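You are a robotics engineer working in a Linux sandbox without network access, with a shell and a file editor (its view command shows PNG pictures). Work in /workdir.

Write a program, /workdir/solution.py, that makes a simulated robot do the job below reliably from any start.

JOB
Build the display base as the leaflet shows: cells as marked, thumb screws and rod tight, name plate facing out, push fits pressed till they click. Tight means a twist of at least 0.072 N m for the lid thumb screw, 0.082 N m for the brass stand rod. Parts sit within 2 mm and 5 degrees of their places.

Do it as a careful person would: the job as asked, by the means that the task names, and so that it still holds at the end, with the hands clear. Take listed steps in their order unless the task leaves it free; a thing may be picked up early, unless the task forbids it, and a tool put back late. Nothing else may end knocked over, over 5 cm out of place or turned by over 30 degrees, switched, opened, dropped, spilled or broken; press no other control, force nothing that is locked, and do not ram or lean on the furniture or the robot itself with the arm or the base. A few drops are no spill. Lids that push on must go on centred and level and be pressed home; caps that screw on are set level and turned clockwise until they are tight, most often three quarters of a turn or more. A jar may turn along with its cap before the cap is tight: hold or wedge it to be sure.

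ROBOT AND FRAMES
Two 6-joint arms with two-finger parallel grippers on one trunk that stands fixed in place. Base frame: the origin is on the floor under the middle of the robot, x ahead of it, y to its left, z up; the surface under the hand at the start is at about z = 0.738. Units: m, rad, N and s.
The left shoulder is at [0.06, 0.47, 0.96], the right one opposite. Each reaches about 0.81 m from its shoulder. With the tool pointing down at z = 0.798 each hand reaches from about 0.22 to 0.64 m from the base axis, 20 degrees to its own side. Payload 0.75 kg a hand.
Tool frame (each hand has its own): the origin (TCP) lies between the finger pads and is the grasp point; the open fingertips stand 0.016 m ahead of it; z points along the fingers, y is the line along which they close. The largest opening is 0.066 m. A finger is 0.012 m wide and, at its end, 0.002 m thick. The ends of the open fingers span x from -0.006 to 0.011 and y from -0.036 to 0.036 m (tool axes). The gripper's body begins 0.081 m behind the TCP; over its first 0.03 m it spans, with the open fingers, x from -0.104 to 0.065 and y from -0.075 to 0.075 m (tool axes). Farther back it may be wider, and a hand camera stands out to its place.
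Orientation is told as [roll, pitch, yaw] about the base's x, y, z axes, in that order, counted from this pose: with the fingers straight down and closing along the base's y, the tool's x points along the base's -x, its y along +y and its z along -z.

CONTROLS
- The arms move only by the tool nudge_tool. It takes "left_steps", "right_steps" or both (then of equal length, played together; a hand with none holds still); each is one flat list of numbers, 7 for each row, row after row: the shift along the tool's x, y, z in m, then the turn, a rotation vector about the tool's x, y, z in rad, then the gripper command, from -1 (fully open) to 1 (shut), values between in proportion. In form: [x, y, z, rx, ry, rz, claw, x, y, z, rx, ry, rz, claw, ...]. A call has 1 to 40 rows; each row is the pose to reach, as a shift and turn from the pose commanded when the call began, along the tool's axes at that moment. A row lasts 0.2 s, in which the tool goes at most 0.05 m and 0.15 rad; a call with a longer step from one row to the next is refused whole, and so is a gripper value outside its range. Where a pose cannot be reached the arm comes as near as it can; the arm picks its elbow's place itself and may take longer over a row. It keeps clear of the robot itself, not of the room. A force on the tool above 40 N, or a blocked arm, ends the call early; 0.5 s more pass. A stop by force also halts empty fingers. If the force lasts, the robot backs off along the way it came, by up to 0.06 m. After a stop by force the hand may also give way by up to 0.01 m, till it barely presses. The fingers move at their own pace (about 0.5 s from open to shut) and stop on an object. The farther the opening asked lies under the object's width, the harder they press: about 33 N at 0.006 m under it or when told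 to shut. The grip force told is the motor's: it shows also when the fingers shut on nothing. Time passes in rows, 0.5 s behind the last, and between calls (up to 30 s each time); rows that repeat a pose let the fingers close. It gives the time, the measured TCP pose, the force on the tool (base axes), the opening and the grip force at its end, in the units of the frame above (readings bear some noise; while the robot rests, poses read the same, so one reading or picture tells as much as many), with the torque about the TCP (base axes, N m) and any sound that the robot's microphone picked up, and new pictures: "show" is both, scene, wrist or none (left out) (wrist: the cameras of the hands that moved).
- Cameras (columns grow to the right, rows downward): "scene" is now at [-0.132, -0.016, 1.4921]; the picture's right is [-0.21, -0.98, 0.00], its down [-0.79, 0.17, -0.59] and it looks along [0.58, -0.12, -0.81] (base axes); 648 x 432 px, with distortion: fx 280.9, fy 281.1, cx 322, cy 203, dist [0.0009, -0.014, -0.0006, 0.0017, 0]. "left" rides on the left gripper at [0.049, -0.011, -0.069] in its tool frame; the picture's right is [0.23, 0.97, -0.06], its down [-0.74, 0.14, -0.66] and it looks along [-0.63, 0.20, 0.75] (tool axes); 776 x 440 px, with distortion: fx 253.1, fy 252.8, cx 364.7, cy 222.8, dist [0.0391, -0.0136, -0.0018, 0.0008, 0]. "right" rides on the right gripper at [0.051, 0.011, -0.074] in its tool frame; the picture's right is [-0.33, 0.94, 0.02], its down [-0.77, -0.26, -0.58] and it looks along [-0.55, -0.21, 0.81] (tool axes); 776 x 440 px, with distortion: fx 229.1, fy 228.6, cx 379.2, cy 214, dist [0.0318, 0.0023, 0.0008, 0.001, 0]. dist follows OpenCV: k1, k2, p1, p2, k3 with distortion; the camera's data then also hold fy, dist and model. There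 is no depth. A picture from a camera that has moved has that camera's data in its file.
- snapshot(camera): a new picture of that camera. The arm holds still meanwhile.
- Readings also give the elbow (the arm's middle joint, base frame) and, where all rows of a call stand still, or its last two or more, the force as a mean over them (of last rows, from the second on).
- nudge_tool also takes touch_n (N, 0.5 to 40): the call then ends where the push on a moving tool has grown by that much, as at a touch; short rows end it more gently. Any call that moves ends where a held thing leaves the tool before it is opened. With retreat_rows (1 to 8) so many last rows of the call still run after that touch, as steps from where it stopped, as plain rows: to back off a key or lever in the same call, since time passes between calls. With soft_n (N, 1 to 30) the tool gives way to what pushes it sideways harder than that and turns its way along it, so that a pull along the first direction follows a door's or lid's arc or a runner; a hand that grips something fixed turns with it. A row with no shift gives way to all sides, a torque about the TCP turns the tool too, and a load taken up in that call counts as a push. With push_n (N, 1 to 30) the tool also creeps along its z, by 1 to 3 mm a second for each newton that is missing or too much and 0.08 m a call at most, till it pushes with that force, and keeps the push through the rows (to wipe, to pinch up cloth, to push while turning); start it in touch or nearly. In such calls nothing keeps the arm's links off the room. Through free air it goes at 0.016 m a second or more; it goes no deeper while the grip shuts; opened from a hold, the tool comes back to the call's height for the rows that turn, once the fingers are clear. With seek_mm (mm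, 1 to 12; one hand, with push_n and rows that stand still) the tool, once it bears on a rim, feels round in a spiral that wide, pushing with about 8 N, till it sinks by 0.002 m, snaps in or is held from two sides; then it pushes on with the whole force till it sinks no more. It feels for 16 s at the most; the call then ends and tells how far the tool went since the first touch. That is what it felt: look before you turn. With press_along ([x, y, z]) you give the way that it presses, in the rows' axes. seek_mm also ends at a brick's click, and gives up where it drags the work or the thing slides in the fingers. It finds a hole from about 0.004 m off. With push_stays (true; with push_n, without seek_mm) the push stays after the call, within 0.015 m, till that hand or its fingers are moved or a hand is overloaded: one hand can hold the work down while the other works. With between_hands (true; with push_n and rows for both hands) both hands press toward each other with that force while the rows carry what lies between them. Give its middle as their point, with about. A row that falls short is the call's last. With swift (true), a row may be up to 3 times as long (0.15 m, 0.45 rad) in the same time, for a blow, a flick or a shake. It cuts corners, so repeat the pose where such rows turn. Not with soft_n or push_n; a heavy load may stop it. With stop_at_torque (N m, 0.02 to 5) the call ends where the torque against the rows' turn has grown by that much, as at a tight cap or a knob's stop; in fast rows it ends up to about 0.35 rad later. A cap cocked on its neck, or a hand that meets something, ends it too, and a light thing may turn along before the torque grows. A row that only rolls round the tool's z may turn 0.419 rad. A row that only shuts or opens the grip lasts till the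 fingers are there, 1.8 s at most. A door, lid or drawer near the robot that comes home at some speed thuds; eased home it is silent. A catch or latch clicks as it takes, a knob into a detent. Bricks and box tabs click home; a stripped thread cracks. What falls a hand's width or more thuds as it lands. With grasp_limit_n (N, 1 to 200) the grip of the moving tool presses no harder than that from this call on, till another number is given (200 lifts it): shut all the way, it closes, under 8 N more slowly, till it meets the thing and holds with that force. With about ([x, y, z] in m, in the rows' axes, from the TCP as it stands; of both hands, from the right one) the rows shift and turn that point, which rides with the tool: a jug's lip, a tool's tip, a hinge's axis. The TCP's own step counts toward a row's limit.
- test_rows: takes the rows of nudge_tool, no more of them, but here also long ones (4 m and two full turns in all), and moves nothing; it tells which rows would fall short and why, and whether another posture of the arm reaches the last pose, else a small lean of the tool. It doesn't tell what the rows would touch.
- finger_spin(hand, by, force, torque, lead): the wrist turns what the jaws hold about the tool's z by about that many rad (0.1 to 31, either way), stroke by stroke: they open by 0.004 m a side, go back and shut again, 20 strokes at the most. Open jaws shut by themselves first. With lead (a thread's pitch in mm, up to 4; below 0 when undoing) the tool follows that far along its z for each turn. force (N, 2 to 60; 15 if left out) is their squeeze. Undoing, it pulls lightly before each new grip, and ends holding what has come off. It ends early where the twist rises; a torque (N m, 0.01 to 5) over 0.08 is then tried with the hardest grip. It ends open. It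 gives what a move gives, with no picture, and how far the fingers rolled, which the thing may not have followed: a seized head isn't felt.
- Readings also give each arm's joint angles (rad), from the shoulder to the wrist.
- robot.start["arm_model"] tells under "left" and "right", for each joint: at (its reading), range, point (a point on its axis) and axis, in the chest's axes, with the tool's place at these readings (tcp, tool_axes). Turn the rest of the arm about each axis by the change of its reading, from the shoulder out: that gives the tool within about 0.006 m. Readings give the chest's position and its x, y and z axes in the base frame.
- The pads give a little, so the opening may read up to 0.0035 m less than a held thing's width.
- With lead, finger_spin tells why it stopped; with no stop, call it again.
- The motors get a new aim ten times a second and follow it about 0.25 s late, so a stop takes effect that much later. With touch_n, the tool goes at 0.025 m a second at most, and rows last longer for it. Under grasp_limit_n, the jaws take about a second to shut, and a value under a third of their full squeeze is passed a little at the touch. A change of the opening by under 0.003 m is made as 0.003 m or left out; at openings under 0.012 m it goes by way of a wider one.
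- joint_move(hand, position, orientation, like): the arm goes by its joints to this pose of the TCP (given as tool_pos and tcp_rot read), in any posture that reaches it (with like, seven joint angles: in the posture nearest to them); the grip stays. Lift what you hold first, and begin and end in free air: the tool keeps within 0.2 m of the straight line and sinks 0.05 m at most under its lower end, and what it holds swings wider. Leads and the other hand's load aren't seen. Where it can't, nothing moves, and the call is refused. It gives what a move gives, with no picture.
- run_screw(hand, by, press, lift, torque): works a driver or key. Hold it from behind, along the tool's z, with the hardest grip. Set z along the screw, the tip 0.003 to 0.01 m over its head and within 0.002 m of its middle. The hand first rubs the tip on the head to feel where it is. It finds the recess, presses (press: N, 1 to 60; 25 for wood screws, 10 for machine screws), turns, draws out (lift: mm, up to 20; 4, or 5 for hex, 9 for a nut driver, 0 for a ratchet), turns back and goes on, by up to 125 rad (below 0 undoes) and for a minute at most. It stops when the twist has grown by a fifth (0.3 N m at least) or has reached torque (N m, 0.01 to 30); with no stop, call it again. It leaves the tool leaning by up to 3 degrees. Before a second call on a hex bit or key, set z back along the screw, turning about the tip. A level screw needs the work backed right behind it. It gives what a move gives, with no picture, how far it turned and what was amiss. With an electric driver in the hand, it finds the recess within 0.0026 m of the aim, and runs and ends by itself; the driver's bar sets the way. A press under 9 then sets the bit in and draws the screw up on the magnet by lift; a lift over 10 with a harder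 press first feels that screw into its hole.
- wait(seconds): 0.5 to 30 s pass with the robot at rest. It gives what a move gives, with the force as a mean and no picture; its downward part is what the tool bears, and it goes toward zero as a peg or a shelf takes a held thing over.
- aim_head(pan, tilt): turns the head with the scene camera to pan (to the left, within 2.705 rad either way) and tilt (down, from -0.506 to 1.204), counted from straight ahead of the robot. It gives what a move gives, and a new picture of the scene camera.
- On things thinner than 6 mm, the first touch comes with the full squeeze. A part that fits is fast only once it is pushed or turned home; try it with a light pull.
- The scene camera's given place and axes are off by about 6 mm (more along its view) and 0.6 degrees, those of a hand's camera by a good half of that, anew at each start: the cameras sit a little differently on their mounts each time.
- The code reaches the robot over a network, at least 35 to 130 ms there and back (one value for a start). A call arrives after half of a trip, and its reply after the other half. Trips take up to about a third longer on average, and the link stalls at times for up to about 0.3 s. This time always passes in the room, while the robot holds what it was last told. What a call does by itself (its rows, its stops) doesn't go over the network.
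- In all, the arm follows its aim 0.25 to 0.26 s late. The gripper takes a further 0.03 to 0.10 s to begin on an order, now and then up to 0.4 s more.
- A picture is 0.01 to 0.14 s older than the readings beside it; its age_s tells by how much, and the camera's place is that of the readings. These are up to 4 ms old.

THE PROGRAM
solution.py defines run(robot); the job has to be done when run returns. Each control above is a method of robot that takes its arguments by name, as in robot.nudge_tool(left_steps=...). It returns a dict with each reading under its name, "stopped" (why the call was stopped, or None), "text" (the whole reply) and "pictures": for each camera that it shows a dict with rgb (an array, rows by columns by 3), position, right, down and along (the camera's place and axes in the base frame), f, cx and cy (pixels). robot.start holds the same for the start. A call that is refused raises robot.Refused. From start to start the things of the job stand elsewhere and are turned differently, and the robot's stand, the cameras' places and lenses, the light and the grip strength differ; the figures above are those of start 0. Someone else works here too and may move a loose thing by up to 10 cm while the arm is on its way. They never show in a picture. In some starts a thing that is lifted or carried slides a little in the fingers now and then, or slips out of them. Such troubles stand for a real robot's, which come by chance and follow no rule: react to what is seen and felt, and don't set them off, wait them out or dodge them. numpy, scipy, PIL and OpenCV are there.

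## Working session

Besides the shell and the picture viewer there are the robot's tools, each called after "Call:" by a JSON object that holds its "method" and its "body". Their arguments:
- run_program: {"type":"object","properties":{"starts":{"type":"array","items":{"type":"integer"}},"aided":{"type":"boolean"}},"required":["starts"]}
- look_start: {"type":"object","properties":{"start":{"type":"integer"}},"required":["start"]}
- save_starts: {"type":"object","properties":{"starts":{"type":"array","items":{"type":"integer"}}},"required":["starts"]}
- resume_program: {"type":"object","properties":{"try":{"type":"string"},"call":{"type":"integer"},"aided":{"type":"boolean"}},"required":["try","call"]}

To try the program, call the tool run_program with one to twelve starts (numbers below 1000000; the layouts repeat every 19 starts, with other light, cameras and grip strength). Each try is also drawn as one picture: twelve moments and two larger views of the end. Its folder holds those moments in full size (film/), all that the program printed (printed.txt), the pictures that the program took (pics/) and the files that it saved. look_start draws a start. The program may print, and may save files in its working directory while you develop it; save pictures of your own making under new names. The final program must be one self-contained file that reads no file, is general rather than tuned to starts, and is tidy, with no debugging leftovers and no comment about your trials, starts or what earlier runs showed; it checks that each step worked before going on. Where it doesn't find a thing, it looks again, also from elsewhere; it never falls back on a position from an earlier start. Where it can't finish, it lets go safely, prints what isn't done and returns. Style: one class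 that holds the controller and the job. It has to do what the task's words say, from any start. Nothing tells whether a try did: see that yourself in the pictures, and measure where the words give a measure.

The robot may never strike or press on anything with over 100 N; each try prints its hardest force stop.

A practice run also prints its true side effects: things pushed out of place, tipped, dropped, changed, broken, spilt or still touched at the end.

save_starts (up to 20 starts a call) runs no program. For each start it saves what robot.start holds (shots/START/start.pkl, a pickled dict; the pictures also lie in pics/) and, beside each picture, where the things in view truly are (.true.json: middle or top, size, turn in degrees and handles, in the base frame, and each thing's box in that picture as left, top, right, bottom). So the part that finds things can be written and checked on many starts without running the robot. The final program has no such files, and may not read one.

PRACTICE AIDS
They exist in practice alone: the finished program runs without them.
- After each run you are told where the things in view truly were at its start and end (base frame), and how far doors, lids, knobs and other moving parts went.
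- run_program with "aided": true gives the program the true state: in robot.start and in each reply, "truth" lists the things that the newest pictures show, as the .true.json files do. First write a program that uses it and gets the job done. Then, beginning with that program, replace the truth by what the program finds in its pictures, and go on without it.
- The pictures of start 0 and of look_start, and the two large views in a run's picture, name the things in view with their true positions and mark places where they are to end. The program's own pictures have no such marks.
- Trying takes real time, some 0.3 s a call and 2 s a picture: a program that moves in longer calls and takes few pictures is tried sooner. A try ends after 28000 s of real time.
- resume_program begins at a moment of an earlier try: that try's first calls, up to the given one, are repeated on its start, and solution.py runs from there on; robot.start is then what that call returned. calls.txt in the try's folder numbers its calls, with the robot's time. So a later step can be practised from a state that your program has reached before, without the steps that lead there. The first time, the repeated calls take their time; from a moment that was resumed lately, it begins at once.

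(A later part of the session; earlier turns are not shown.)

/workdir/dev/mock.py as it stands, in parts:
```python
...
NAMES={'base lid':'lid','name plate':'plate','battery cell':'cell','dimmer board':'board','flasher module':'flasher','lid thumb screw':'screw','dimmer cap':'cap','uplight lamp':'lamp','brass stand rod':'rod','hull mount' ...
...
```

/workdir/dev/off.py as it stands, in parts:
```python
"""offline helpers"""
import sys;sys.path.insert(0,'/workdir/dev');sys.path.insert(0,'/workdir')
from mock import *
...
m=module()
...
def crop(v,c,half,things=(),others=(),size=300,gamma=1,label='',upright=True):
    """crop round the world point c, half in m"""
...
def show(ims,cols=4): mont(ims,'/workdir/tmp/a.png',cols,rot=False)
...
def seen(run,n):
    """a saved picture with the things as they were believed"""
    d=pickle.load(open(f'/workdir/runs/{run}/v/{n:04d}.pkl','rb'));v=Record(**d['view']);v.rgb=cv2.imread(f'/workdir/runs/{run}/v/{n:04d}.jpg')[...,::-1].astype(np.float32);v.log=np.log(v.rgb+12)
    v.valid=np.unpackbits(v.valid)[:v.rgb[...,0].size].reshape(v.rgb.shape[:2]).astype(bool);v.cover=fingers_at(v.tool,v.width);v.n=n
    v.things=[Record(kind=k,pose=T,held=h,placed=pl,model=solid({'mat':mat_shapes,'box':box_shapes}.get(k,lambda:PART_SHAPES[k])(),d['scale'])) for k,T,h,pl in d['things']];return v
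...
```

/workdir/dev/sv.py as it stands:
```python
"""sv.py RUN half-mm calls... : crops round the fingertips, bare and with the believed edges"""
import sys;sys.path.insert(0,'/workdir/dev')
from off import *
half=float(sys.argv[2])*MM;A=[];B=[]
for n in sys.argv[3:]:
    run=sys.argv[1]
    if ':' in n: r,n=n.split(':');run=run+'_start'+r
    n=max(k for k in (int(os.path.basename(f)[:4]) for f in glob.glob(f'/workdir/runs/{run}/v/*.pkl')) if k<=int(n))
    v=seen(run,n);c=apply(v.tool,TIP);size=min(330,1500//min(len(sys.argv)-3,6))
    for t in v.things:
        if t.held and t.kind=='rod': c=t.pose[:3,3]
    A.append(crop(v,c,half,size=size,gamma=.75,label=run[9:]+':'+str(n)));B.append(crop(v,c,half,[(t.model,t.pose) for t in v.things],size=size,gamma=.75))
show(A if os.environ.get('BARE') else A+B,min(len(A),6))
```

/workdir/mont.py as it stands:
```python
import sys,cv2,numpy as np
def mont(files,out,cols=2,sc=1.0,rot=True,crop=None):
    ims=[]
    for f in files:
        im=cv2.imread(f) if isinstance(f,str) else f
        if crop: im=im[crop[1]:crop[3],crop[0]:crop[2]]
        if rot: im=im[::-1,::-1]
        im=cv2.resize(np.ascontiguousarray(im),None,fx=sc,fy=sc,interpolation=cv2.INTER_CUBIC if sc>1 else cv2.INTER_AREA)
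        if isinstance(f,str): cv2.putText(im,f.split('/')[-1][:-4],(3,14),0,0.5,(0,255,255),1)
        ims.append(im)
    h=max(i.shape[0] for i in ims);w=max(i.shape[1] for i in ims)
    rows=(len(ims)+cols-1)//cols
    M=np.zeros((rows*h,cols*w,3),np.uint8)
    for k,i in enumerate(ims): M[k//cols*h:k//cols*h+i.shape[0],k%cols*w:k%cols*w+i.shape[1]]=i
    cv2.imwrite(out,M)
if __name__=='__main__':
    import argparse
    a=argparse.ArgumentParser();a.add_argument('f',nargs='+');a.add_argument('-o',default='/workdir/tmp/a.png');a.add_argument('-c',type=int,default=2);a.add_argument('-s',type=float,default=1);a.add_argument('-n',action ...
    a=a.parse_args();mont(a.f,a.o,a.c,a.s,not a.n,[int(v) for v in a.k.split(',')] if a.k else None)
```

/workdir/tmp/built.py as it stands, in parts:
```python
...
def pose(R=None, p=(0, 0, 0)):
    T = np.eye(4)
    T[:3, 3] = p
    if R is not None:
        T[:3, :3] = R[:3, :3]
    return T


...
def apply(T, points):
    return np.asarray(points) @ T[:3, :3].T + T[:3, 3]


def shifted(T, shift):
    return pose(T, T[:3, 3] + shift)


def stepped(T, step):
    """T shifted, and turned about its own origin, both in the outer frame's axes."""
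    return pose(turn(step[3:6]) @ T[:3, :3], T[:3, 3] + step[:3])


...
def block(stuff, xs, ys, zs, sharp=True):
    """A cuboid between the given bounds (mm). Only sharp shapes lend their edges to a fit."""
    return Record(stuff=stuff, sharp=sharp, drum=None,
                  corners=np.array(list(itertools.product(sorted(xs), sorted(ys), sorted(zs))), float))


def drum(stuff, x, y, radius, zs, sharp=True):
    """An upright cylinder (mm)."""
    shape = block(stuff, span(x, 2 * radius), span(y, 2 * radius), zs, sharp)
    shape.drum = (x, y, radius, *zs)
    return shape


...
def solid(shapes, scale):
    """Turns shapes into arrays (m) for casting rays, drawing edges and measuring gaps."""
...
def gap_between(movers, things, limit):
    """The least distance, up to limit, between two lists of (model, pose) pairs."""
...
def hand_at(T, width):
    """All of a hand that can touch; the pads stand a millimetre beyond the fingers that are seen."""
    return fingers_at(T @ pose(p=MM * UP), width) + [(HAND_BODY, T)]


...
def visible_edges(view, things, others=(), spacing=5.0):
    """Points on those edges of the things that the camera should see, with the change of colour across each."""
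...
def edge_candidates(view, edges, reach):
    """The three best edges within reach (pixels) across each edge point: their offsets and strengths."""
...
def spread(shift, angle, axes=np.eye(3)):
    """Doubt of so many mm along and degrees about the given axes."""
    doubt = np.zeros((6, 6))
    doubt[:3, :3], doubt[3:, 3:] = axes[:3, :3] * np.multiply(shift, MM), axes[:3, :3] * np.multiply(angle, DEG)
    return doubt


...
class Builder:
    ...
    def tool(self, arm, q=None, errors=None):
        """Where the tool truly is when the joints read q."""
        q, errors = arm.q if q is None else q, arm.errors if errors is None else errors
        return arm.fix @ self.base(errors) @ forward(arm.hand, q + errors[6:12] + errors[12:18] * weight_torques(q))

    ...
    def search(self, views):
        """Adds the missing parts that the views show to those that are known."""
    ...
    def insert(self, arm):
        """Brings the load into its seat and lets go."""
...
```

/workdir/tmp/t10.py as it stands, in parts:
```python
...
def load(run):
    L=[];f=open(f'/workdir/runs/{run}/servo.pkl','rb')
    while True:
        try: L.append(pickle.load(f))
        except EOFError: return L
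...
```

Call:
{"method": "run_program", "body": {"starts": [0]}}

```text
start 0: the program ran to its end; ended at 46 s after 148 calls; force stops 0; side effects: none; picture: runs/027_start0/film.png
truly, at the start (base frame, m): base lid middle [0.566, -0.283, 0.755], turned 95.0 degrees; name plate middle [0.368, -0.329, 0.758], turned 82.0 degrees; battery cell middle [0.412, 0.286, 0.753], turned 133.0 degrees; battery cell middle [0.491, 0.169, 0.753], turned -112.0 degrees; battery cell middle [0.453, 0.076, 0.754], turned -96.0 degrees; dimmer board middle [0.397, 0.209, 0.77], turned 6.0 degrees; flasher module middle [0.321, 0.22, 0.752], turned -106.0 degrees; lid thumb screw middle [0.426, -0.347, 0.754], turned 75.0 degrees; lid thumb screw middle [0.388, -0.277, 0.754], turned 176.0 degrees; dimmer cap middle [0.36, -0.229, 0.754], turned 39.0 degrees; uplight lamp middle [0.389, -0.205, 0.757], turned 86.0 degrees; uplight lamp middle [0.344, 0.143, 0.757], turned -126.0 degrees; brass stand rod middle [0.516, 0.249, 0.814], turned 124.0 degrees; hull mount middle [0.584, 0.249, 0.76], turned -144.0 degrees; display base box middle [0.488, -0.09, 0.763], turned -86.0 degrees; display base board middle [0.469, -0.091, 0.755], turned -86.0 degrees
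truly, at the end (base frame, m): base lid middle [0.566, -0.283, 0.755], turned 95.0 degrees; name plate middle [0.368, -0.329, 0.758], turned 82.0 degrees; battery cell middle [0.412, 0.286, 0.753], turned 133.0 degrees; battery cell middle [0.491, 0.169, 0.753], turned -112.0 degrees; battery cell middle [0.453, 0.076, 0.754], turned -96.0 degrees; dimmer board middle [0.397, 0.209, 0.77], turned 6.0 degrees; flasher module middle [0.321, 0.22, 0.752], turned -106.0 degrees; lid thumb screw middle [0.426, -0.347, 0.754], turned 75.0 degrees; lid thumb screw middle [0.388, -0.277, 0.754], turned 176.0 degrees; dimmer cap middle [0.36, -0.229, 0.754], turned 39.0 degrees; uplight lamp middle [0.389, -0.205, 0.757], turned 86.0 degrees; uplight lamp middle [0.344, 0.143, 0.757], turned -126.0 degrees; brass stand rod middle [0.516, 0.249, 0.814], turned 124.0 degrees; hull mount middle [0.584, 0.249, 0.76], turned -144.0 degrees; display base box middle [0.488, -0.09, 0.763], turned -86.0 degrees; display base board middle [0.469, -0.091, 0.755], turned -86.0 degrees
```

```bash
cd /workdir; sed 's/left hand would fall short: //' runs/027_start0/log.txt | cut -c1-170 | awk 'NR<=17 || NR%3==0' | head -70
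```

```text
row 7, 8, 9, 10, 11, 12, 13, 14, 15, 16, 17, 18, 19, 20 (row 7: the arm would meet the robot's body; short by 0.011 m and 0.0 rad; no clear posture reaches the last pose 
55 0 0 0.25 0.76 row 7, 8, 9, ... (row 7: the arm would meet the robot's body; short by 0.01 m and 0.0 rad; no clear posture reaches the last pose from here) 0.2
55 0 0 0.25 0.82 row 12, 13,  ... (row 12: the arm would meet the robot's body; short by 0.011 m and 0.0 rad; no clear posture reaches the last pose from here) 0.2
55 0 0 0.25 0.9 every row is in reach ... h 0.1
55 0 0 0.15 0.76 row 6, 7, 8, ... (row 6: the arm would meet the robot's body; short by 0.008 m and 0.0 rad; no clear posture reaches the last pose from here) 0.3
55 0 0 0.15 0.82 row 12, 13,  ... (row 12: the arm would meet the robot's body; short by 0.01 m and 0.0 rad; no clear posture reaches the last pose from here) 0.2
55 0 0 0.15 0.9 every row is in reach ... h 0.1
55 0 0 0.07 0.76 row 6, 7, 8, ... (row 6: the arm would meet the robot's body; short by 0.011 m and 0.0 rad; no clear posture reaches the last pose from here) 0.3
55 0 0 0.07 0.82 row 12, 13,  ... (row 12: the arm would meet the robot's body; short by 0.01 m and 0.0 rad; no clear posture reaches the last pose from here) 0.2
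55 0 0 0.07 0.9 every row is in reach ... h 0.1
55 0 0 0 0.76 row 6, 7, 8, ... (row 6: the arm would meet the robot's body; short by 0.011 m and 0.0 rad; no clear posture reaches the last pose from here) 0.3
55 0 0 0 0.82 row 12, 13,  ... (row 12: the arm would meet the robot's body; short by 0.01 m and 0.0 rad; no clear posture reaches the last pose from here) 0.2
55 0 0 0 0.9 every row is in reach ... h 0.1
55 0 0 -0.05 0.76 row 6, 7, 8, ... (row 6: the arm would meet the robot's body; short by 0.011 m and 0.0 rad; no clear posture reaches the last pose from here) 0.3
55 0 0 -0.05 0.82 row 12, 13,  ... (row 12: the arm would meet the robot's body; short by 0.01 m and 0.0 rad; no clear posture reaches the last pose from here) 0.2
55 0 0 -0.05 0.9 every row is in reach ... h 0.1
55 0 180 0.25 0.76 row 7, 8, 9, ... (row 7: the arm would meet the robot's body; short by 0.01 m and 0.0 rad; no clear posture reaches the last pose from here) 0.5
55 0 180 0.25 0.82 row 6, 7, 8, ... (row 6: the arm would meet the robot's body; short by 0.006 m and 0.0 rad; no clear posture reaches the last pose from here) 0.3
55 0 180 0.15 0.82 row 6, 7, 8, ... (row 6: the arm would meet the robot's body; short by 0.006 m and 0.0 rad; no clear posture reaches the last pose from here) 0.2
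55 0 180 0.07 0.82 row 6, 7, 8, ... (row 6: the arm would meet the robot's body; short by 0.006 m and 0.0 rad; no clear posture reaches the last pose from here) 0.2
55 0 180 0 0.82 row 6, 7, 8, ... (row 6: the arm would meet the robot's body; short by 0.006 m and 0.0 rad; no clear posture reaches the last pose from here) 0.2
55 0 180 -0.05 0.82 row 6, 7, 8, ... (row 6: the arm would meet the robot's body; short by 0.006 m and 0.0 rad; no clear posture reaches the last pose from here) 0.2
55 0 90 0.25 0.82 row 10, 11,  ... (row 10: the arm would meet the robot's body; short by 0.007 m and 0.0 rad; no clear posture reaches the last pose from here) 0.2
55 0 90 0.15 0.82 row 10, 11,  ... (row 10: the arm would meet the robot's body; short by 0.008 m and 0.0 rad; no clear posture reaches the last pose from here) 0.2
55 0 90 0.07 0.82 row 10, 11,  ... (row 10: the arm would meet the robot's body; short by 0.008 m and 0.0 rad; no clear posture reaches the last pose from here) 0.2
55 0 90 0 0.82 row 10, 11,  ... (row 10: the arm would meet the robot's body; short by 0.008 m and 0.0 rad; no clear posture reaches the last pose from here) 0.2
55 0 90 -0.05 0.82 row 10, 11,  ... (row 10: the arm would meet the robot's body; short by 0.007 m and 0.0 rad; no clear posture reaches the last pose from here) 0.2
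30 0 0 0.25 0.82 row 13, 14,  ... (row 13: the arm would meet the robot's body; short by 0.007 m and 0.0 rad; no clear posture reaches the last pose from here) 0.2
30 0 0 0.15 0.82 row 13, 14,  ... (row 13: the arm would meet the robot's body; short by 0.007 m and 0.0 rad; no clear posture reaches the last pose from here) 0.2
30 0 0 0.07 0.82 row 13, 14,  ... (row 13: the arm would meet the robot's body; short by 0.007 m and 0.0 rad; no clear posture reaches the last pose from here) 0.2
30 0 0 0 0.82 row 13, 14,  ... (row 13: the arm would meet the robot's body; short by 0.007 m and 0.0 rad; no clear posture reaches the last pose from here) 0.2
30 0 0 -0.05 0.82 row 13, 14,  ... (row 13: the arm would meet the robot's body; short by 0.007 m and 0.0 rad; no clear posture reaches the last pose from here) 0.2
30 0 180 0.25 0.82 row 13, 14,  ... (row 13: the arm would meet the robot's body; short by 0.008 m and 0.0 rad; no clear posture reaches the last pose from here) 0.2
30 0 180 0.15 0.82 row 13, 14,  ... (row 13: the arm would meet the robot's body; short by 0.008 m and 0.0 rad; no clear posture reaches the last pose from here) 0.2
30 0 180 0.07 0.82 row 13, 14,  ... (row 13: the arm would meet the robot's body; short by 0.008 m and 0.0 rad; no clear posture reaches the last pose from here) 0.2
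30 0 180 0 0.82 row 13, 14,  ... (row 13: the arm would meet the robot's body; short by 0.008 m and 0.0 rad; no clear posture reaches the last pose from here) 0.2
30 0 180 -0.05 0.82 row 13, 14,  ... (row 13: the arm would meet the robot's body; short by 0.008 m and 0.0 rad; no clear posture reaches the last pose from here) 0.2
0 0 0 0.25 0.82 row 5, 6, 7, ... (row 5: the arm would meet the robot's body; short by 0.013 m and 0.0 rad; no clear posture reaches the last pose from here) 0.3
0 0 0 0.15 0.82 row 5, 6, 7, ... (row 5: the arm would meet the robot's body; short by 0.013 m and 0.0 rad; no clear posture reaches the last pose from here) 0.3
0 0 0 0.07 0.82 row 5, 6, 7, ... (row 5: the arm would meet the robot's body; short by 0.012 m and 0.0 rad; no clear posture reaches the last pose from here) 0.3
0 0 0 0 0.82 row 5, 6, 7, ... (row 5: the arm would meet the robot's body; short by 0.013 m and 0.0 rad; no clear posture reaches the last pose from here) 0.3
0 0 0 -0.05 0.82 row 5, 6, 7, ... (row 5: the arm would meet the robot's body; short by 0.013 m and 0.0 rad; no clear posture reaches the last pose from here) 0.3
0 0 180 0.25 0.82 row 5, 6, 7, ... (row 5: the arm would meet the robot's body; short by 0.011 m and 0.0 rad; no clear posture reaches the last pose from here) 0.3
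0 0 180 0.15 0.82 row 5, 6, 7, ... (row 5: the arm would meet the robot's body; short by 0.011 m and 0.0 rad; no clear posture reaches the last pose from here) 0.3
0 0 180 0.07 0.82 row 5, 6, 7, ... (row 5: the arm would meet the robot's body; short by 0.011 m and 0.0 rad; no clear posture reaches the last pose from here) 0.3
0 0 180 0 0.82 row 5, 6, 7, ... (row 5: the arm would meet the robot's body; short by 0.011 m and 0.0 rad; no clear posture reaches the last pose from here) 0.3
0 0 180 -0.05 0.82 row 5, 6, 7, ... (row 5: the arm would meet the robot's body; short by 0.011 m and 0.0 rad; no clear posture reaches the last pose from here) 0.3
55 30 0 0.25 0.82 row 11, 12,  ... (row 11: the arm would meet the robot's body; short by 0.007 m and 0.0 rad; no clear posture reaches the last pose from here) 0.2
55 30 0 0.15 0.82 row 11, 12,  ... (row 11: the arm would meet the robot's body; short by 0.006 m and 0.0 rad; no clear posture reaches the last pose from here) 0.2
55 30 0 0.07 0.82 row 11, 12,  ... (row 11: the arm would meet the robot's body; short by 0.006 m and 0.0 rad; no clear posture reaches the last pose from here) 0.2
55 30 0 0 0.82 row 11, 12,  ... (row 11: the arm would meet the robot's body; short by 0.006 m and 0.0 rad; no clear posture reaches the last pose from here) 0.2
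55 30 0 -0.05 0.82 row 11, 12,  ... (row 11: the arm would meet the robot's body; short by 0.006 m and 0.0 rad; no clear posture reaches the last pose from here) 0.2
55 -30 0 0.25 0.82 row 10, 11,  ... (row 10: the arm would meet the robot's body; short by 0.008 m and 0.0 rad; no clear posture reaches the last pose from here) 0.2
55 -30 0 0.15 0.82 row 10, 11,  ... (row 10: the arm would meet the robot's body; short by 0.008 m and 0.0 rad; no clear posture reaches the last pose from here) 0.2
55 -30 0 0.07 0.82 row 10, 11,  ... (row 10: the arm would meet the robot's body; short by 0.007 m and 0.0 rad; no clear posture reaches the last pose from here) 0.2
55 -30 0 0 0.82 row 10, 11,  ... (row 10: the arm would meet the robot's body; short by 0.007 m and 0.0 rad; no clear posture reaches the last pose from here) 0.2
55 -30 0 -0.05 0.82 row 10, 11,  ... (row 10: the arm would meet the robot's body; short by 0.008 m and 0.0 rad; no clear posture reaches the last pose from here) 0.2
```

```bash
cd /workdir; export OMP_NUM_THREADS=1 OPENBLAS_NUM_THREADS=1; cat > tmp/k1.py <<'E'
import sys;sys.path.insert(0,'/workdir/dev')
from off import *
out=pickle.load(open('/workdir/runs/027_start0/probe.pkl','rb'))
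B=[]
for tilt,yaw,spin,y,z,Ts,r in out:
    if y!=0: continue
    mm=re.search(r'\(row (\d+): the arm would meet.*?short by ([\d.]+) m',r)
    if not mm: print(tilt,yaw,spin,z,r[r.find('('):][:80]);continue
    T=shifted(Ts[int(mm[1])-1],(float(mm[2]),0,0));B.append((tilt,yaw,spin,z,T))
for X0,Z0 in ((110,900),(125,900),(130,890),(140,890),(150,880)):
  body=solid([block('black',(-200,X0),(-600,600),(0,Z0))],1)
  print(X0,Z0,[round(gap_between(hand_at(T,.066),[(body,np.eye(4))],.1)*1e3) for *_,T in B])
for b in B: print(b[:4],b[4][:3,3]*1e3,(b[4][:3,3]-.2*b[4][:3,2])*1e3)
E
python3 tmp/k1.py
```

```text
55 0 0 0.9 h
55 0 180 0.9 h
55 0 90 0.9 h
30 0 0 0.9 h
30 0 180 0.9 h
0 0 0 0.9 h
0 0 180 0.9 h
55 30 0 0.9 h
55 -30 0 0.9 h
110 900 [26, 23, 28, 23, 26, 23, 42, -14, 93, -38, 52, 13, -9, 12, 18, 21, 16, 23]
125 900 [11, 18, 13, 23, 11, 23, 40, -28, 78, -52, 37, -2, -24, 12, 3, 6, 1, 17]
130 890 [6, 13, 8, 33, 6, 33, 35, -18, 73, -42, 32, -6, -29, 22, -2, 1, -4, 12]
140 890 [-4, 3, -2, 25, -4, 30, 25, -26, 63, -42, 22, -6, -38, 22, -12, -9, -14, 2]
150 880 [-14, -7, -12, 15, -14, 20, 15, -36, 53, -32, 12, 4, -28, 14, -17, -17, -17, -8]
(55, 0, 0, 0.76) [344.83   0.   760.  ] [181.     0.   874.72]
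(55, 0, 0, 0.82) [283.83   0.   820.  ] [120.     0.   934.72]
(55, 0, 180, 0.76) [346.83   0.   760.  ] [183.     0.   874.72]
(55, 0, 180, 0.82) [339.83   0.   820.  ] [176.     0.   934.72]
(55, 0, 90, 0.76) [344.83   0.   760.  ] [181.     0.   874.72]
(55, 0, 90, 0.82) [301.83   0.   820.  ] [138.     0.   934.72]
(30, 0, 0, 0.76) [276.   0. 760.] [176.     0.   933.21]
(30, 0, 0, 0.82) [207.   0. 820.] [107.     0.   993.21]
(30, 0, 180, 0.76) [363.   0. 760.] [263.     0.   933.21]
(30, 0, 180, 0.82) [208.   0. 820.] [108.     0.   993.21]
(0, 0, 0, 0.76) [232.   0. 760.] [232.   0. 960.]
(0, 0, 0, 0.82) [193.   0. 820.] [ 193.    0. 1020.]
(0, 0, 180, 0.76) [205.   0. 760.] [205.   0. 960.]
(0, 0, 180, 0.82) [191.   0. 820.] [ 191.    0. 1020.]
(55, 30, 0, 0.76) [325.88  81.92 760.  ] [184.     0.   874.72]
(55, 30, 0, 0.82) [267.88  81.92 820.  ] [126.     0.   934.72]
(55, -30, 0, 0.76) [323.88 -81.92 760.  ] [182.     0.   874.72]
(55, -30, 0, 0.82) [278.88 -81.92 820.  ] [137.     0.   934.72]
```

```bash
cd /workdir; export OMP_NUM_THREADS=1 OPENBLAS_NUM_THREADS=1; cat > tmp/k1.py <<'E'
import sys;sys.path.insert(0,'/workdir/dev')
from off import *
out=pickle.load(open('/workdir/runs/027_start0/probe.pkl','rb'))
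B=[]
for tilt,yaw,spin,y,z,Ts,r in out:
    if y!=0.15: continue
    mm=re.search(r'\(row (\d+): the arm would meet.*?short by ([\d.]+) m',r)
    if not mm or mm[1]=='1': continue
    T=shifted(Ts[int(mm[1])-1],(float(mm[2]),0,0));B.append((tilt,yaw,spin,z,T))
print([b[:4] for b in B])
R=[]
for X0 in range(130,190,10):
 for Z0 in range(800,880,10):
  body=solid([block('black',(-200,X0),(50,290),(Z0-100,Z0))],1)
  g=[round(gap_between(hand_at(T,.066),[(body,np.eye(4))],.1)*1e3) for *_,T in B];R.append((np.median(abs(g-np.median(g))),X0,Z0,g))
for r in sorted(R)[:6]: print(r)
E
python3 tmp/k1.py
```

```text
[(55, 0, 0, 0.76), (55, 0, 0, 0.82), (55, 0, 180, 0.76), (55, 0, 180, 0.82), (55, 0, 90, 0.76), (55, 0, 90, 0.82), (30, 0, 0, 0.76), (30, 0, 0, 0.82), (30, 0, 180, 0.82), (0, 0, 0, 0.82), (0, 0, 180, 0.76), (0, 0, 180, 0.82), (55, 30, 0, 0.76), (55, 30, 0, 0.82), (55, -30, 0, 0.76), (55, -30, 0, 0.82)]
(np.float64(4.0), 170, 850, [-10, -8, -10, -5, -10, 7, -5, -10, -5, 4, 2, 2, -12, -28, -15, -16])
(np.float64(4.5), 160, 840, [4, 2, 4, 5, 4, 17, 5, 0, 8, 16, 12, 15, -1, -18, -3, -6])
(np.float64(4.5), 160, 860, [-13, -7, -13, 5, -13, 14, 5, -20, -12, 10, -8, 8, -13, -18, -15, -6])
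(np.float64(4.5), 180, 830, [0, -10, -13, -15, 0, -3, -15, 1, 3, -1, -2, 0, -5, -12, -7, -11])
(np.float64(5.0), 130, 800, [54, 32, 37, 33, 54, 40, 35, 40, 43, 54, 40, 57, 38, 19, 35, 24])
(np.float64(5.0), 150, 820, [26, 10, 17, 15, 26, 24, 15, 20, 23, 30, 23, 32, 16, -3, 14, 3])
```

```bash
cd /workdir; tail -25 runs/025_start0/log.txt | cut -c1-200; export OMP_NUM_THREADS=1 OPENBLAS_NUM_THREADS=1; python3 dev/sv.py 025_start0 22 325 328 338 376 403 405
```

```text
[507] observe mat 0.96 334 [ 4.9  1.8 -0.1] [-0.  -0.2  0.2]
[507] observe box 0.90 434 [0.8 0.1 0.1] [-0.  0.  0.]
[508] follow l 13 to [-113.  -110.5  364.2] miss [ -2.5  12.9 224.8  24.5   7.9   4.1] F [-1.4  2.9 -0.1]
[509] observe mat 0.67 344 [12.   1.6 -0.1] [-2.6 -0.5  0.6]
[509] observe box 0.91 429 [-0.6  1.1  0.4] [-5.8 -0.5  1.7]
saved 509
[509] SEARCH 3 [('screw', 0, -14, 40)]
[509] ===== 5 screw t 637 sim 1163
saved 509
[509] PICK screw right cost 3.71 False [0.  0.  3.9] 1.5 tilt [-5, -8] at [  7.4 -22.8  40.9]
 in park
    self.travel(arm, inv(self.kit) @ pose(POINTING_DOWN, PARK[arm.hand]))
    ~~~~~~~~~~~^^^^^^^^^^^^^^^^^^^^^^^^^^^^^^^^^^^^^^^^^^^^^^^^^^^^^^^^^^
  File "/workdir/runs/025_start0/built.py", line 1107, in travel
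    self.follow(arm, self.eased(arm, route))
    ~~~~~~~~~~~^^^^^^^^^^^^^^^^^^^^^^^^^^^^^
  File "/workdir/dev/devrun.py", line 34, in follow
    finally: s.L('follow',arm.hand[0],len(path),'to',s.tool(arm)[:3,3]*1e3,'miss',step_between(s.tool(arm,path[-1]),s.tool(arm))*U,'F',arm.wrench[:3])
                                                     ~~~~~~^^^^^
  File "/workdir/runs/025_start0/built.py", line 940, in tool
    return arm.fix @ self.base(errors) @ forward(arm.hand, q + errors[6:12] + errors[12:18] * weight_torques(q))
                                                           ~~^~~~~~~~~~~~~~
TypeError: unsupported operand type(s) for +: 'NoneType' and 'float'

saved 510
```

View /workdir/tmp/a.png

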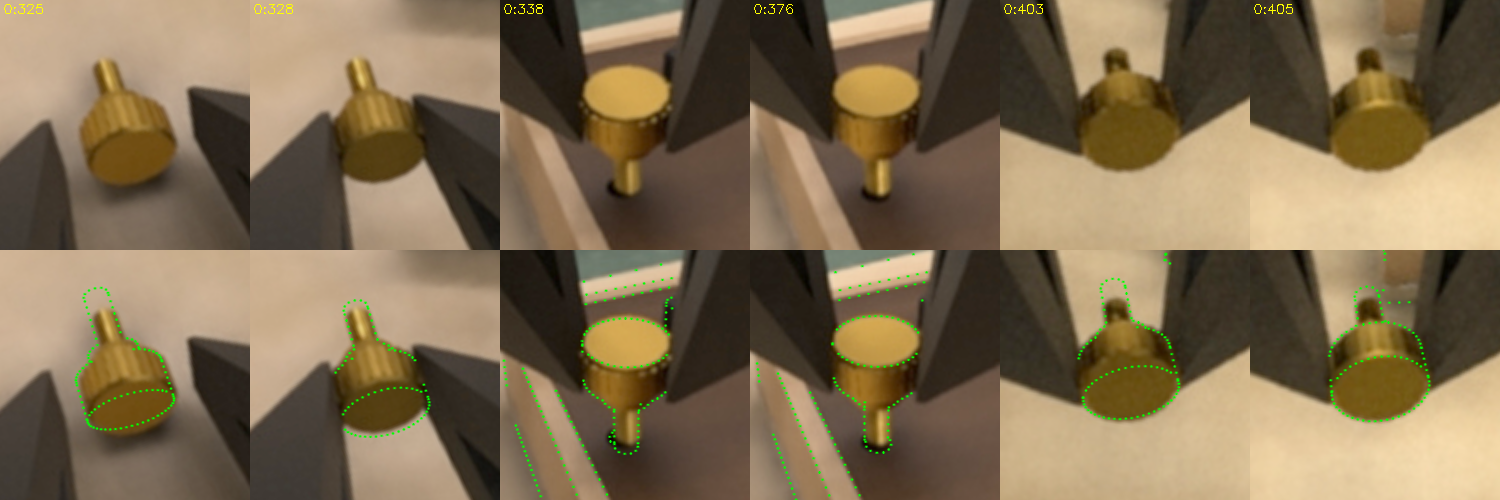

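```bash
cd /workdir; export OMP_NUM_THREADS=1 OPENBLAS_NUM_THREADS=1; cat > tmp/k2.py <<'E'
import sys;sys.path.insert(0,'/workdir/dev')
from off import *
ims=[]
for n in (328,330,332,338,346,356,376,403,405):
    v=seen('025_start0',n);p=next(t for t in v.things if t.held);others=[(t.model,t.pose) for t in v.things if not t.held]
    piv=apply(p.pose,(0,0,.0195));R=[]
    for a in range(-30,31,6):
        P=stepped(pose(p=piv),np.r_[0,0,0,a*DEG*v.tool[:3,1]])@pose(p=-piv)@p.pose
        r=fit([v],[(p.model,P)],others,piv,spread((.8,.4,.5),(1,2.5,1),v.tool),2)
        P=r.move@P;r=fit([v],[(p.model,P)],others,piv,spread((.8,.4,.5),(1,2.5,1),v.tool),2,False);P=r.move@P
        H=inv(v.tool)@P;R.append((r.share,math.atan2(H[0,2],-H[2,2])/DEG,P))
    print(n,' '.join('%.0f:%.2f'%(r[1],r[0]) for r in R))
    P=max(R,key=lambda r:r[0])[2];ims.append(crop(v,apply(v.tool,TIP),.022,[(p.model,P)],others,size=300,gamma=.75,label=str(n)));print('   tip',(inv(v.tool)@P)[:3,3]*1e3)
show(ims,5)
E
python3 tmp/k2.py
```

```text
328 3:0.61 -14:0.66 -24:0.85 -25:0.84 -25:0.85 -26:0.86 -26:0.85 -26:0.83 -27:0.73 -48:0.39 -65:0.32
   tip [10.35  0.15 31.84]
330 15:0.72 -2:0.67 -15:0.69 -16:0.73 -19:0.76 -25:0.81 -25:0.79 -25:0.80 -25:0.81 -40:0.47 -54:0.36
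   tip [ 9.76  0.07 32.45]
332 10:0.66 -1:0.52 -16:0.70 -18:0.74 -25:0.81 -25:0.83 -25:0.82 -25:0.81 -26:0.79 -53:0.55 -55:0.52
   tip [ 9.68  0.56 32.52]
338 7:0.68 -4:0.65 -16:0.80 -16:0.77 -23:0.89 -23:0.92 -23:0.92 -23:0.91 -24:0.84 -51:0.49 -52:0.47
   tip [ 8.91  0.38 32.85]
346 14:0.70 1:0.67 -16:0.85 -16:0.87 -16:0.84 -23:0.89 -24:0.91 -24:0.88 -24:0.88 -50:0.49 -53:0.50
   tip [ 9.18  0.19 32.58]
356 15:0.65 4:0.68 -15:0.84 -16:0.83 -17:0.83 -23:0.91 -23:0.93 -23:0.92 -24:0.93 -55:0.62 -54:0.51
   tip [ 8.91  0.26 32.93]
376 15:0.69 -6:0.65 -17:0.80 -17:0.80 -17:0.79 -24:0.94 -25:0.93 -25:0.92 -25:0.93 -53:0.56 -50:0.62
   tip [ 9.06  0.19 32.73]
403 112:0.38 108:0.37 93:0.51 91:0.54 76:0.78 75:0.82 72:0.83 67:0.91 67:0.91 67:0.91 66:0.93
   tip [-11.82  -0.32  18.56]
405 96:0.45 87:0.60 77:0.76 76:0.77 76:0.75 68:0.91 67:0.91 67:0.91 67:0.91 51:0.71 38:0.69
   tip [-11.71  -0.22  17.34]
```

View /workdir/tmp/a.png

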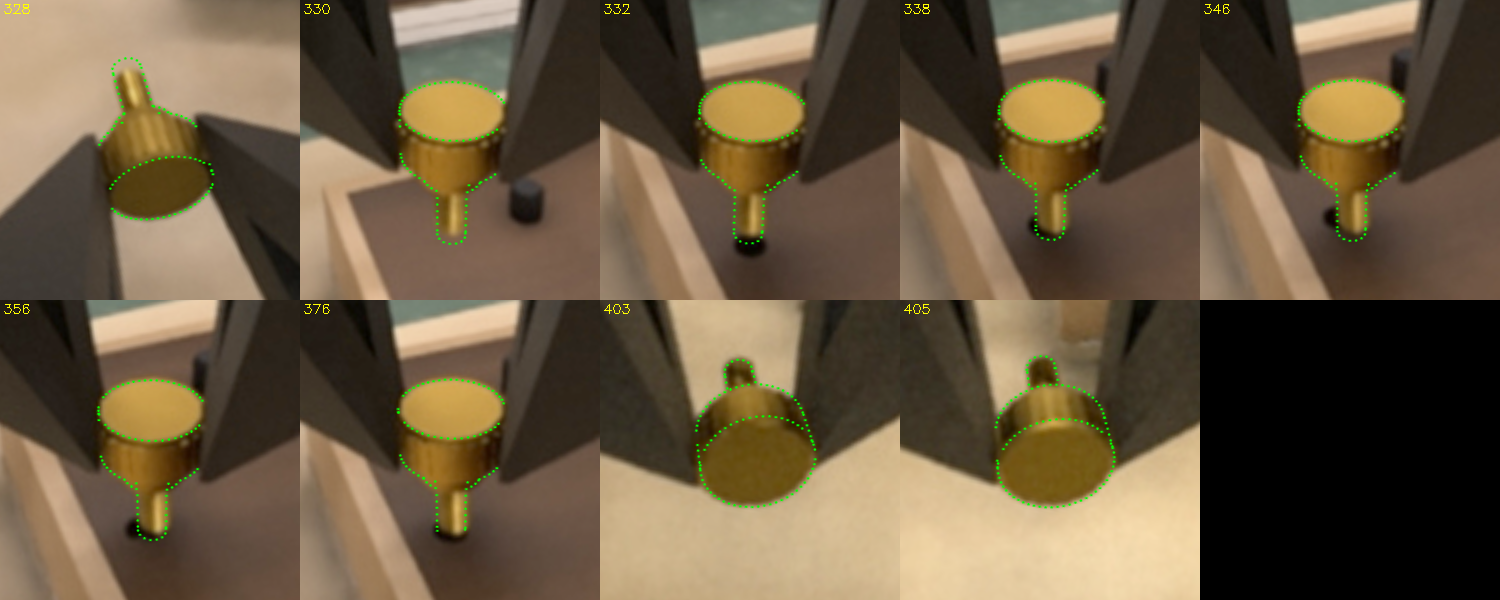

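```bash
cd /workdir; export OMP_NUM_THREADS=1 OPENBLAS_NUM_THREADS=1; cat > tmp/k3.py <<'E'
import sys;sys.path.insert(0,'/workdir/dev')
from off import *
L=[]
for f in sorted(glob.glob('/workdir/runs/0[12]*/v/*.pkl')):
    d=pickle.load(open(f,'rb'))
    h=[t for t in d['things'] if t[2]]
    if h: L.append((f.split('/')[3],int(f[-8:-4]),h[0][0]))
from collections import defaultdict
D=defaultdict(list)
for r,n,k in L: D[k,r].append(n)
for k in D: print(k,D[k])
ims=[]
for r,n in (('025_start0',338),('025_start0',328),('025_start0',405),('025_start0',296),('025_start0',313),('025_start0',330)):
    v=seen(r,n);p=next(t for t in v.things if t.held);ims.append(crop(v,apply(p.pose,(0,0,.014)),.015,size=480,gamma=.7,label=str(n)))
show(ims,3)
E
python3 tmp/k3.py
```

```text
('screw', '025_start0') [294, 296, 311, 313, 328, 330, 332, 338, 340, 346, 348, 356, 358, 366, 368, 376, 380, 403, 405]
```

View /workdir/tmp/a.png

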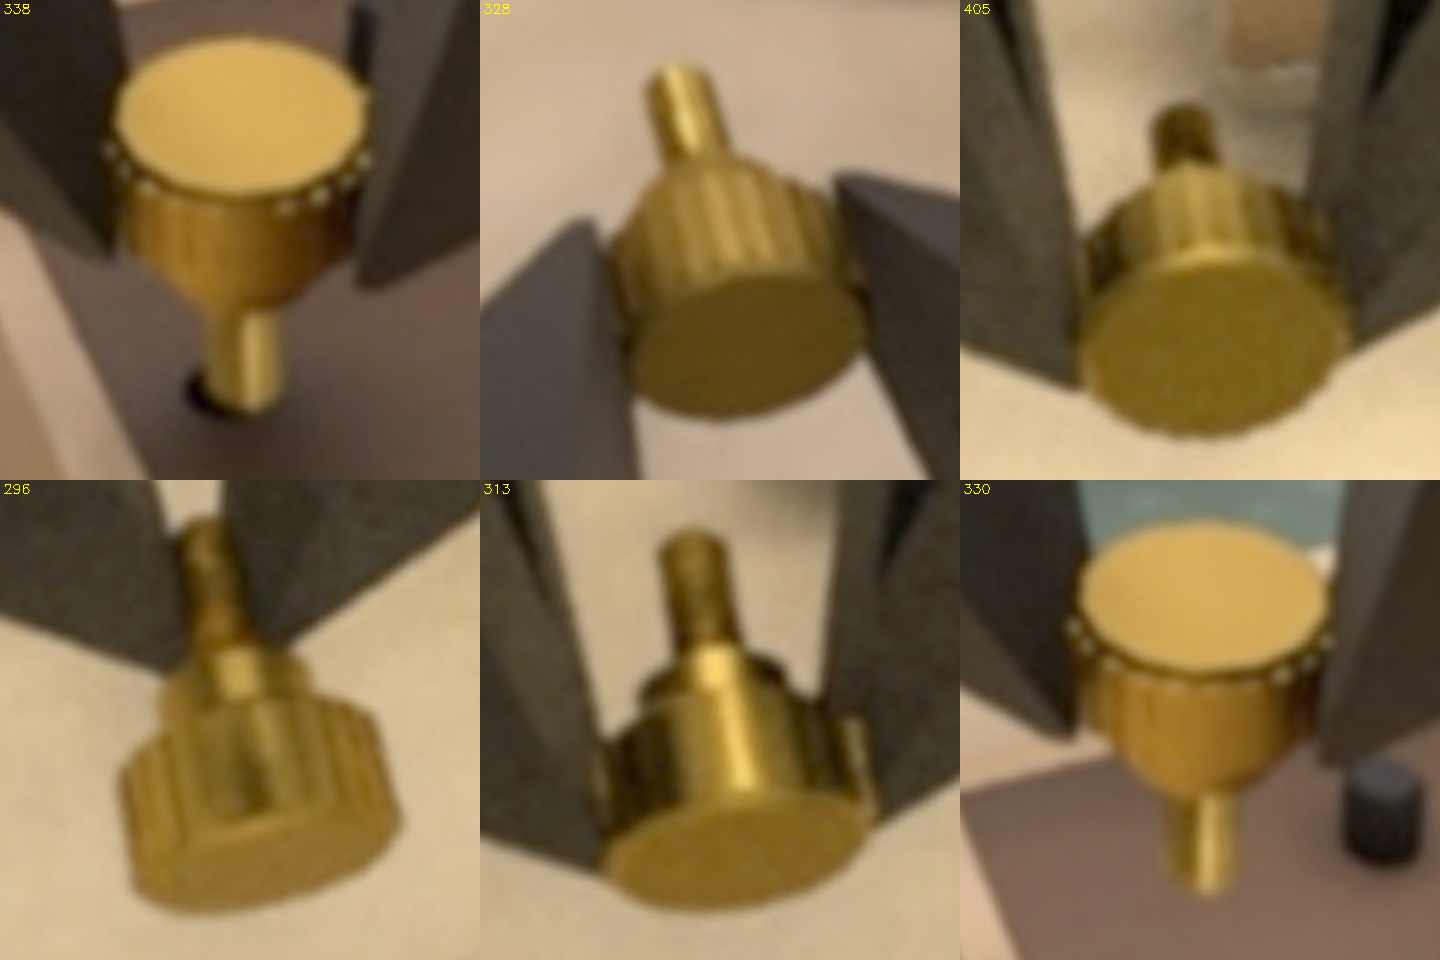

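```bash
cd /workdir; export OMP_NUM_THREADS=1 OPENBLAS_NUM_THREADS=1; cat > tmp/k4.py <<'E'
import sys;sys.path.insert(0,'/workdir/dev')
from off import *
V=[]
for n in (294,296,311,313,328,330,338,376,403,405):
    v=seen('025_start0',n);p=next(t for t in v.things if t.held);v.others=[(t.model,t.pose) for t in v.things if not t.held];v.P=p.pose;V.append(v)
def score(v,model,P):
    e=visible_edges(v,[(model,P)],v.others,2);o,s=edge_candidates(v,e,3)
    return (np.minimum(2.5*s,1)*np.exp(-.5*(o/.7)**2)).max(1).mean()
def best(v,model,angles):
    piv=apply(v.P,(0,0,.0195));R=[]
    for a in angles:
        P=stepped(pose(p=piv),np.r_[0,0,0,a*DEG*v.tool[:3,1]])@pose(p=-piv)@v.P
        for k in range(2): P=fit([v],[(model,P)],v.others,piv,spread((1.5,.4,1.5),(1,4,1),v.tool),2,len(angles)>1 and not k).move@P
        R.append((score(v,model,P),P))
    return max(R,key=lambda r:r[0])
def mk(x): return solid([drum('brass',0,0,x[0],(x[1],x[2])),drum('brass',0,0,x[3],(x[2],x[4])),drum('brass',0,0,x[5],(x[4],24))],.977)
x=np.array([2.3,0.7,12,4.6,16.2,7.9])
for it in range(4):
    for v in V: v.P=best(v,mk(x),(-16,-8,0,8,16) if not it else (-5,0,5))[1]
    cur=np.mean([best(v,mk(x),(0,))[0] for v in V])
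    for i in range(6):
        for d in (1,-1):
            y=x.copy();y[i]+=d*(.1,.35,.35,.2,.3,.1)[i];s=np.mean([best(v,mk(y),(0,))[0] for v in V])
            if s>cur: cur,x=s,y;break
    print(x,cur,[round(math.atan2((inv(v.tool)@v.P)[0,2],-(inv(v.tool)@v.P)[2,2])/DEG) for v in V])
print([apply(inv(v.tool)@v.P,(0,0,.0195))*1e3 for v in V])
show([crop(v,apply(v.P,(0,0,.014)),.016,[(mk(x),v.P)],v.others,size=300,gamma=.75) for v in V],5)
E
time python3 tmp/k4.py
```

```text
[ 2.4   1.05 11.65  4.8  16.5   8.  ] 0.7734264772509704 [89, 93, 89, 89, -24, -23, -22, -23, 68, 68]
[ 2.4   1.05 11.65  5.   16.5   8.1 ] 0.78127882853336 [89, 93, 89, 89, -24, -24, -22, -24, 68, 69]
[ 2.5   0.7  11.65  5.   16.2   8.2 ] 0.7928098837523699 [89, 93, 89, 89, -24, -24, -23, -24, 69, 69]
[ 2.5   0.35 11.65  5.2  16.2   8.2 ] 0.8092104737988176 [89, 93, 89, 89, -24, -24, -23, -25, 69, 69]
[array([18.23, -0.22, 14.17]), array([18.89, -0.05, 13.02]), array([ 5.46, -0.16, 13.65]), array([ 5.56, -0.15, 13.4 ]), array([-0.99,  0.57, 18.98]), array([-0.57,  0.42, 18.13]), array([-0.43,  0.4 , 17.63]), array([-0.39,  0.44, 17.18]), array([ 4.58, -0.27, 13.37]), array([ 4.47, -0.29, 13.63])]
real	0m15.911s
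user	0m15.561s
sys	0m0.075s
```

View /workdir/tmp/a.png

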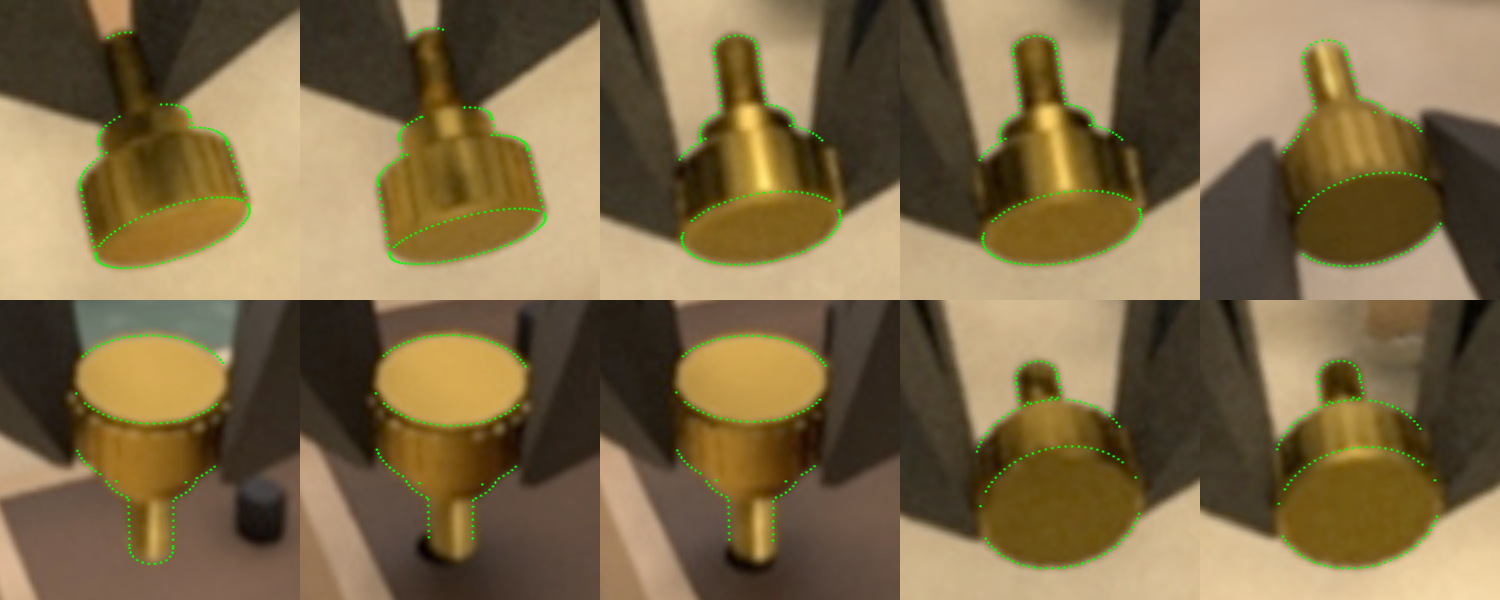

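```bash
cd /workdir; export OMP_NUM_THREADS=1 OPENBLAS_NUM_THREADS=1; cat > tmp/k5.py <<'E'
import sys;sys.path.insert(0,'/workdir/dev')
from off import *
from collections import defaultdict
D=defaultdict(list)
for d in glob.glob('/workdir/shots/*'):
    L=[t for f in glob.glob(d+'/pics/*.true.json') for t in json.load(open(f))['things']]
    s=[t for t in L if t['name']=='display base board'][0]['size'][0]/.8
    for t in L:
        if t['name'] in NAMES: D[NAMES[t['name']]].append((s,*t['size']))
for k,v in D.items():
    v=np.array(v);print(k,[(round(((v[:,i]*1e3-.5)/v[:,0]).max(),2),round(((v[:,i]*1e3+.5)/v[:,0]).min(),2)) for i in (1,2,3)],(lambda m:(m.high-m.low)*1e3)(solid(PART_SHAPES[k],1)))
print(sorted(set((round(a[0],3),a[3]) for a in D['screw'])))
E
python3 tmp/k5.py | sed 's/np.float64//g'
```

```text
lid [((179.03), (178.96)), ((108.9), (109.0)), ((17.97), (18.11))] [179.2  109.2   17.92]
plate [((61.97), (61.99)), ((2.7), (3.55)), ((23.98), (24.07))] [62.  3. 24.]
cell [((50.0), (50.07)), ((13.97), (14.08)), ((13.97), (14.08))] [13.86 13.86 49.5 ]
board [((51.94), (52.01)), ((75.96), (76.01)), ((31.94), (32.06))] [52. 76. 32.]
flasher [((25.95), (25.99)), ((13.97), (14.08)), ((9.99), (10.03))] [26.  14.  10.6]
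screw [((15.92), (16.04)), ((15.92), (16.04)), ((23.98), (24.07))] [15.8 15.8 24. ]
cap [((19.97), (20.0)), ((19.97), (20.0)), ((14.89), (15.01))] [20.  20.  15.2]
lamp [((17.97), (18.11)), ((17.97), (18.11)), ((20.42), (20.5))] [18. 18. 20.]
rod [((11.99), (11.99)), ((11.99), (11.99)), ((133.87), (134.02))] [ 11.8  11.8 133.6]
mount [((31.94), (32.06)), ((31.94), (32.06)), ((26.97), (27.04))] [32.  32.  26.5]
[(0.925, 0.022), (0.927, 0.022), (0.929, 0.022), (0.93, 0.022), (0.932, 0.022), (0.934, 0.022), (0.941, 0.023), (0.943, 0.023), (0.948, 0.023), (0.951, 0.023), (0.955, 0.023), (0.959, 0.023), (0.966, 0.023), (0.974, 0.023), (0.976, 0.023), (0.98, 0.024), (0.983, 0.024), (0.986, 0.024)]
```

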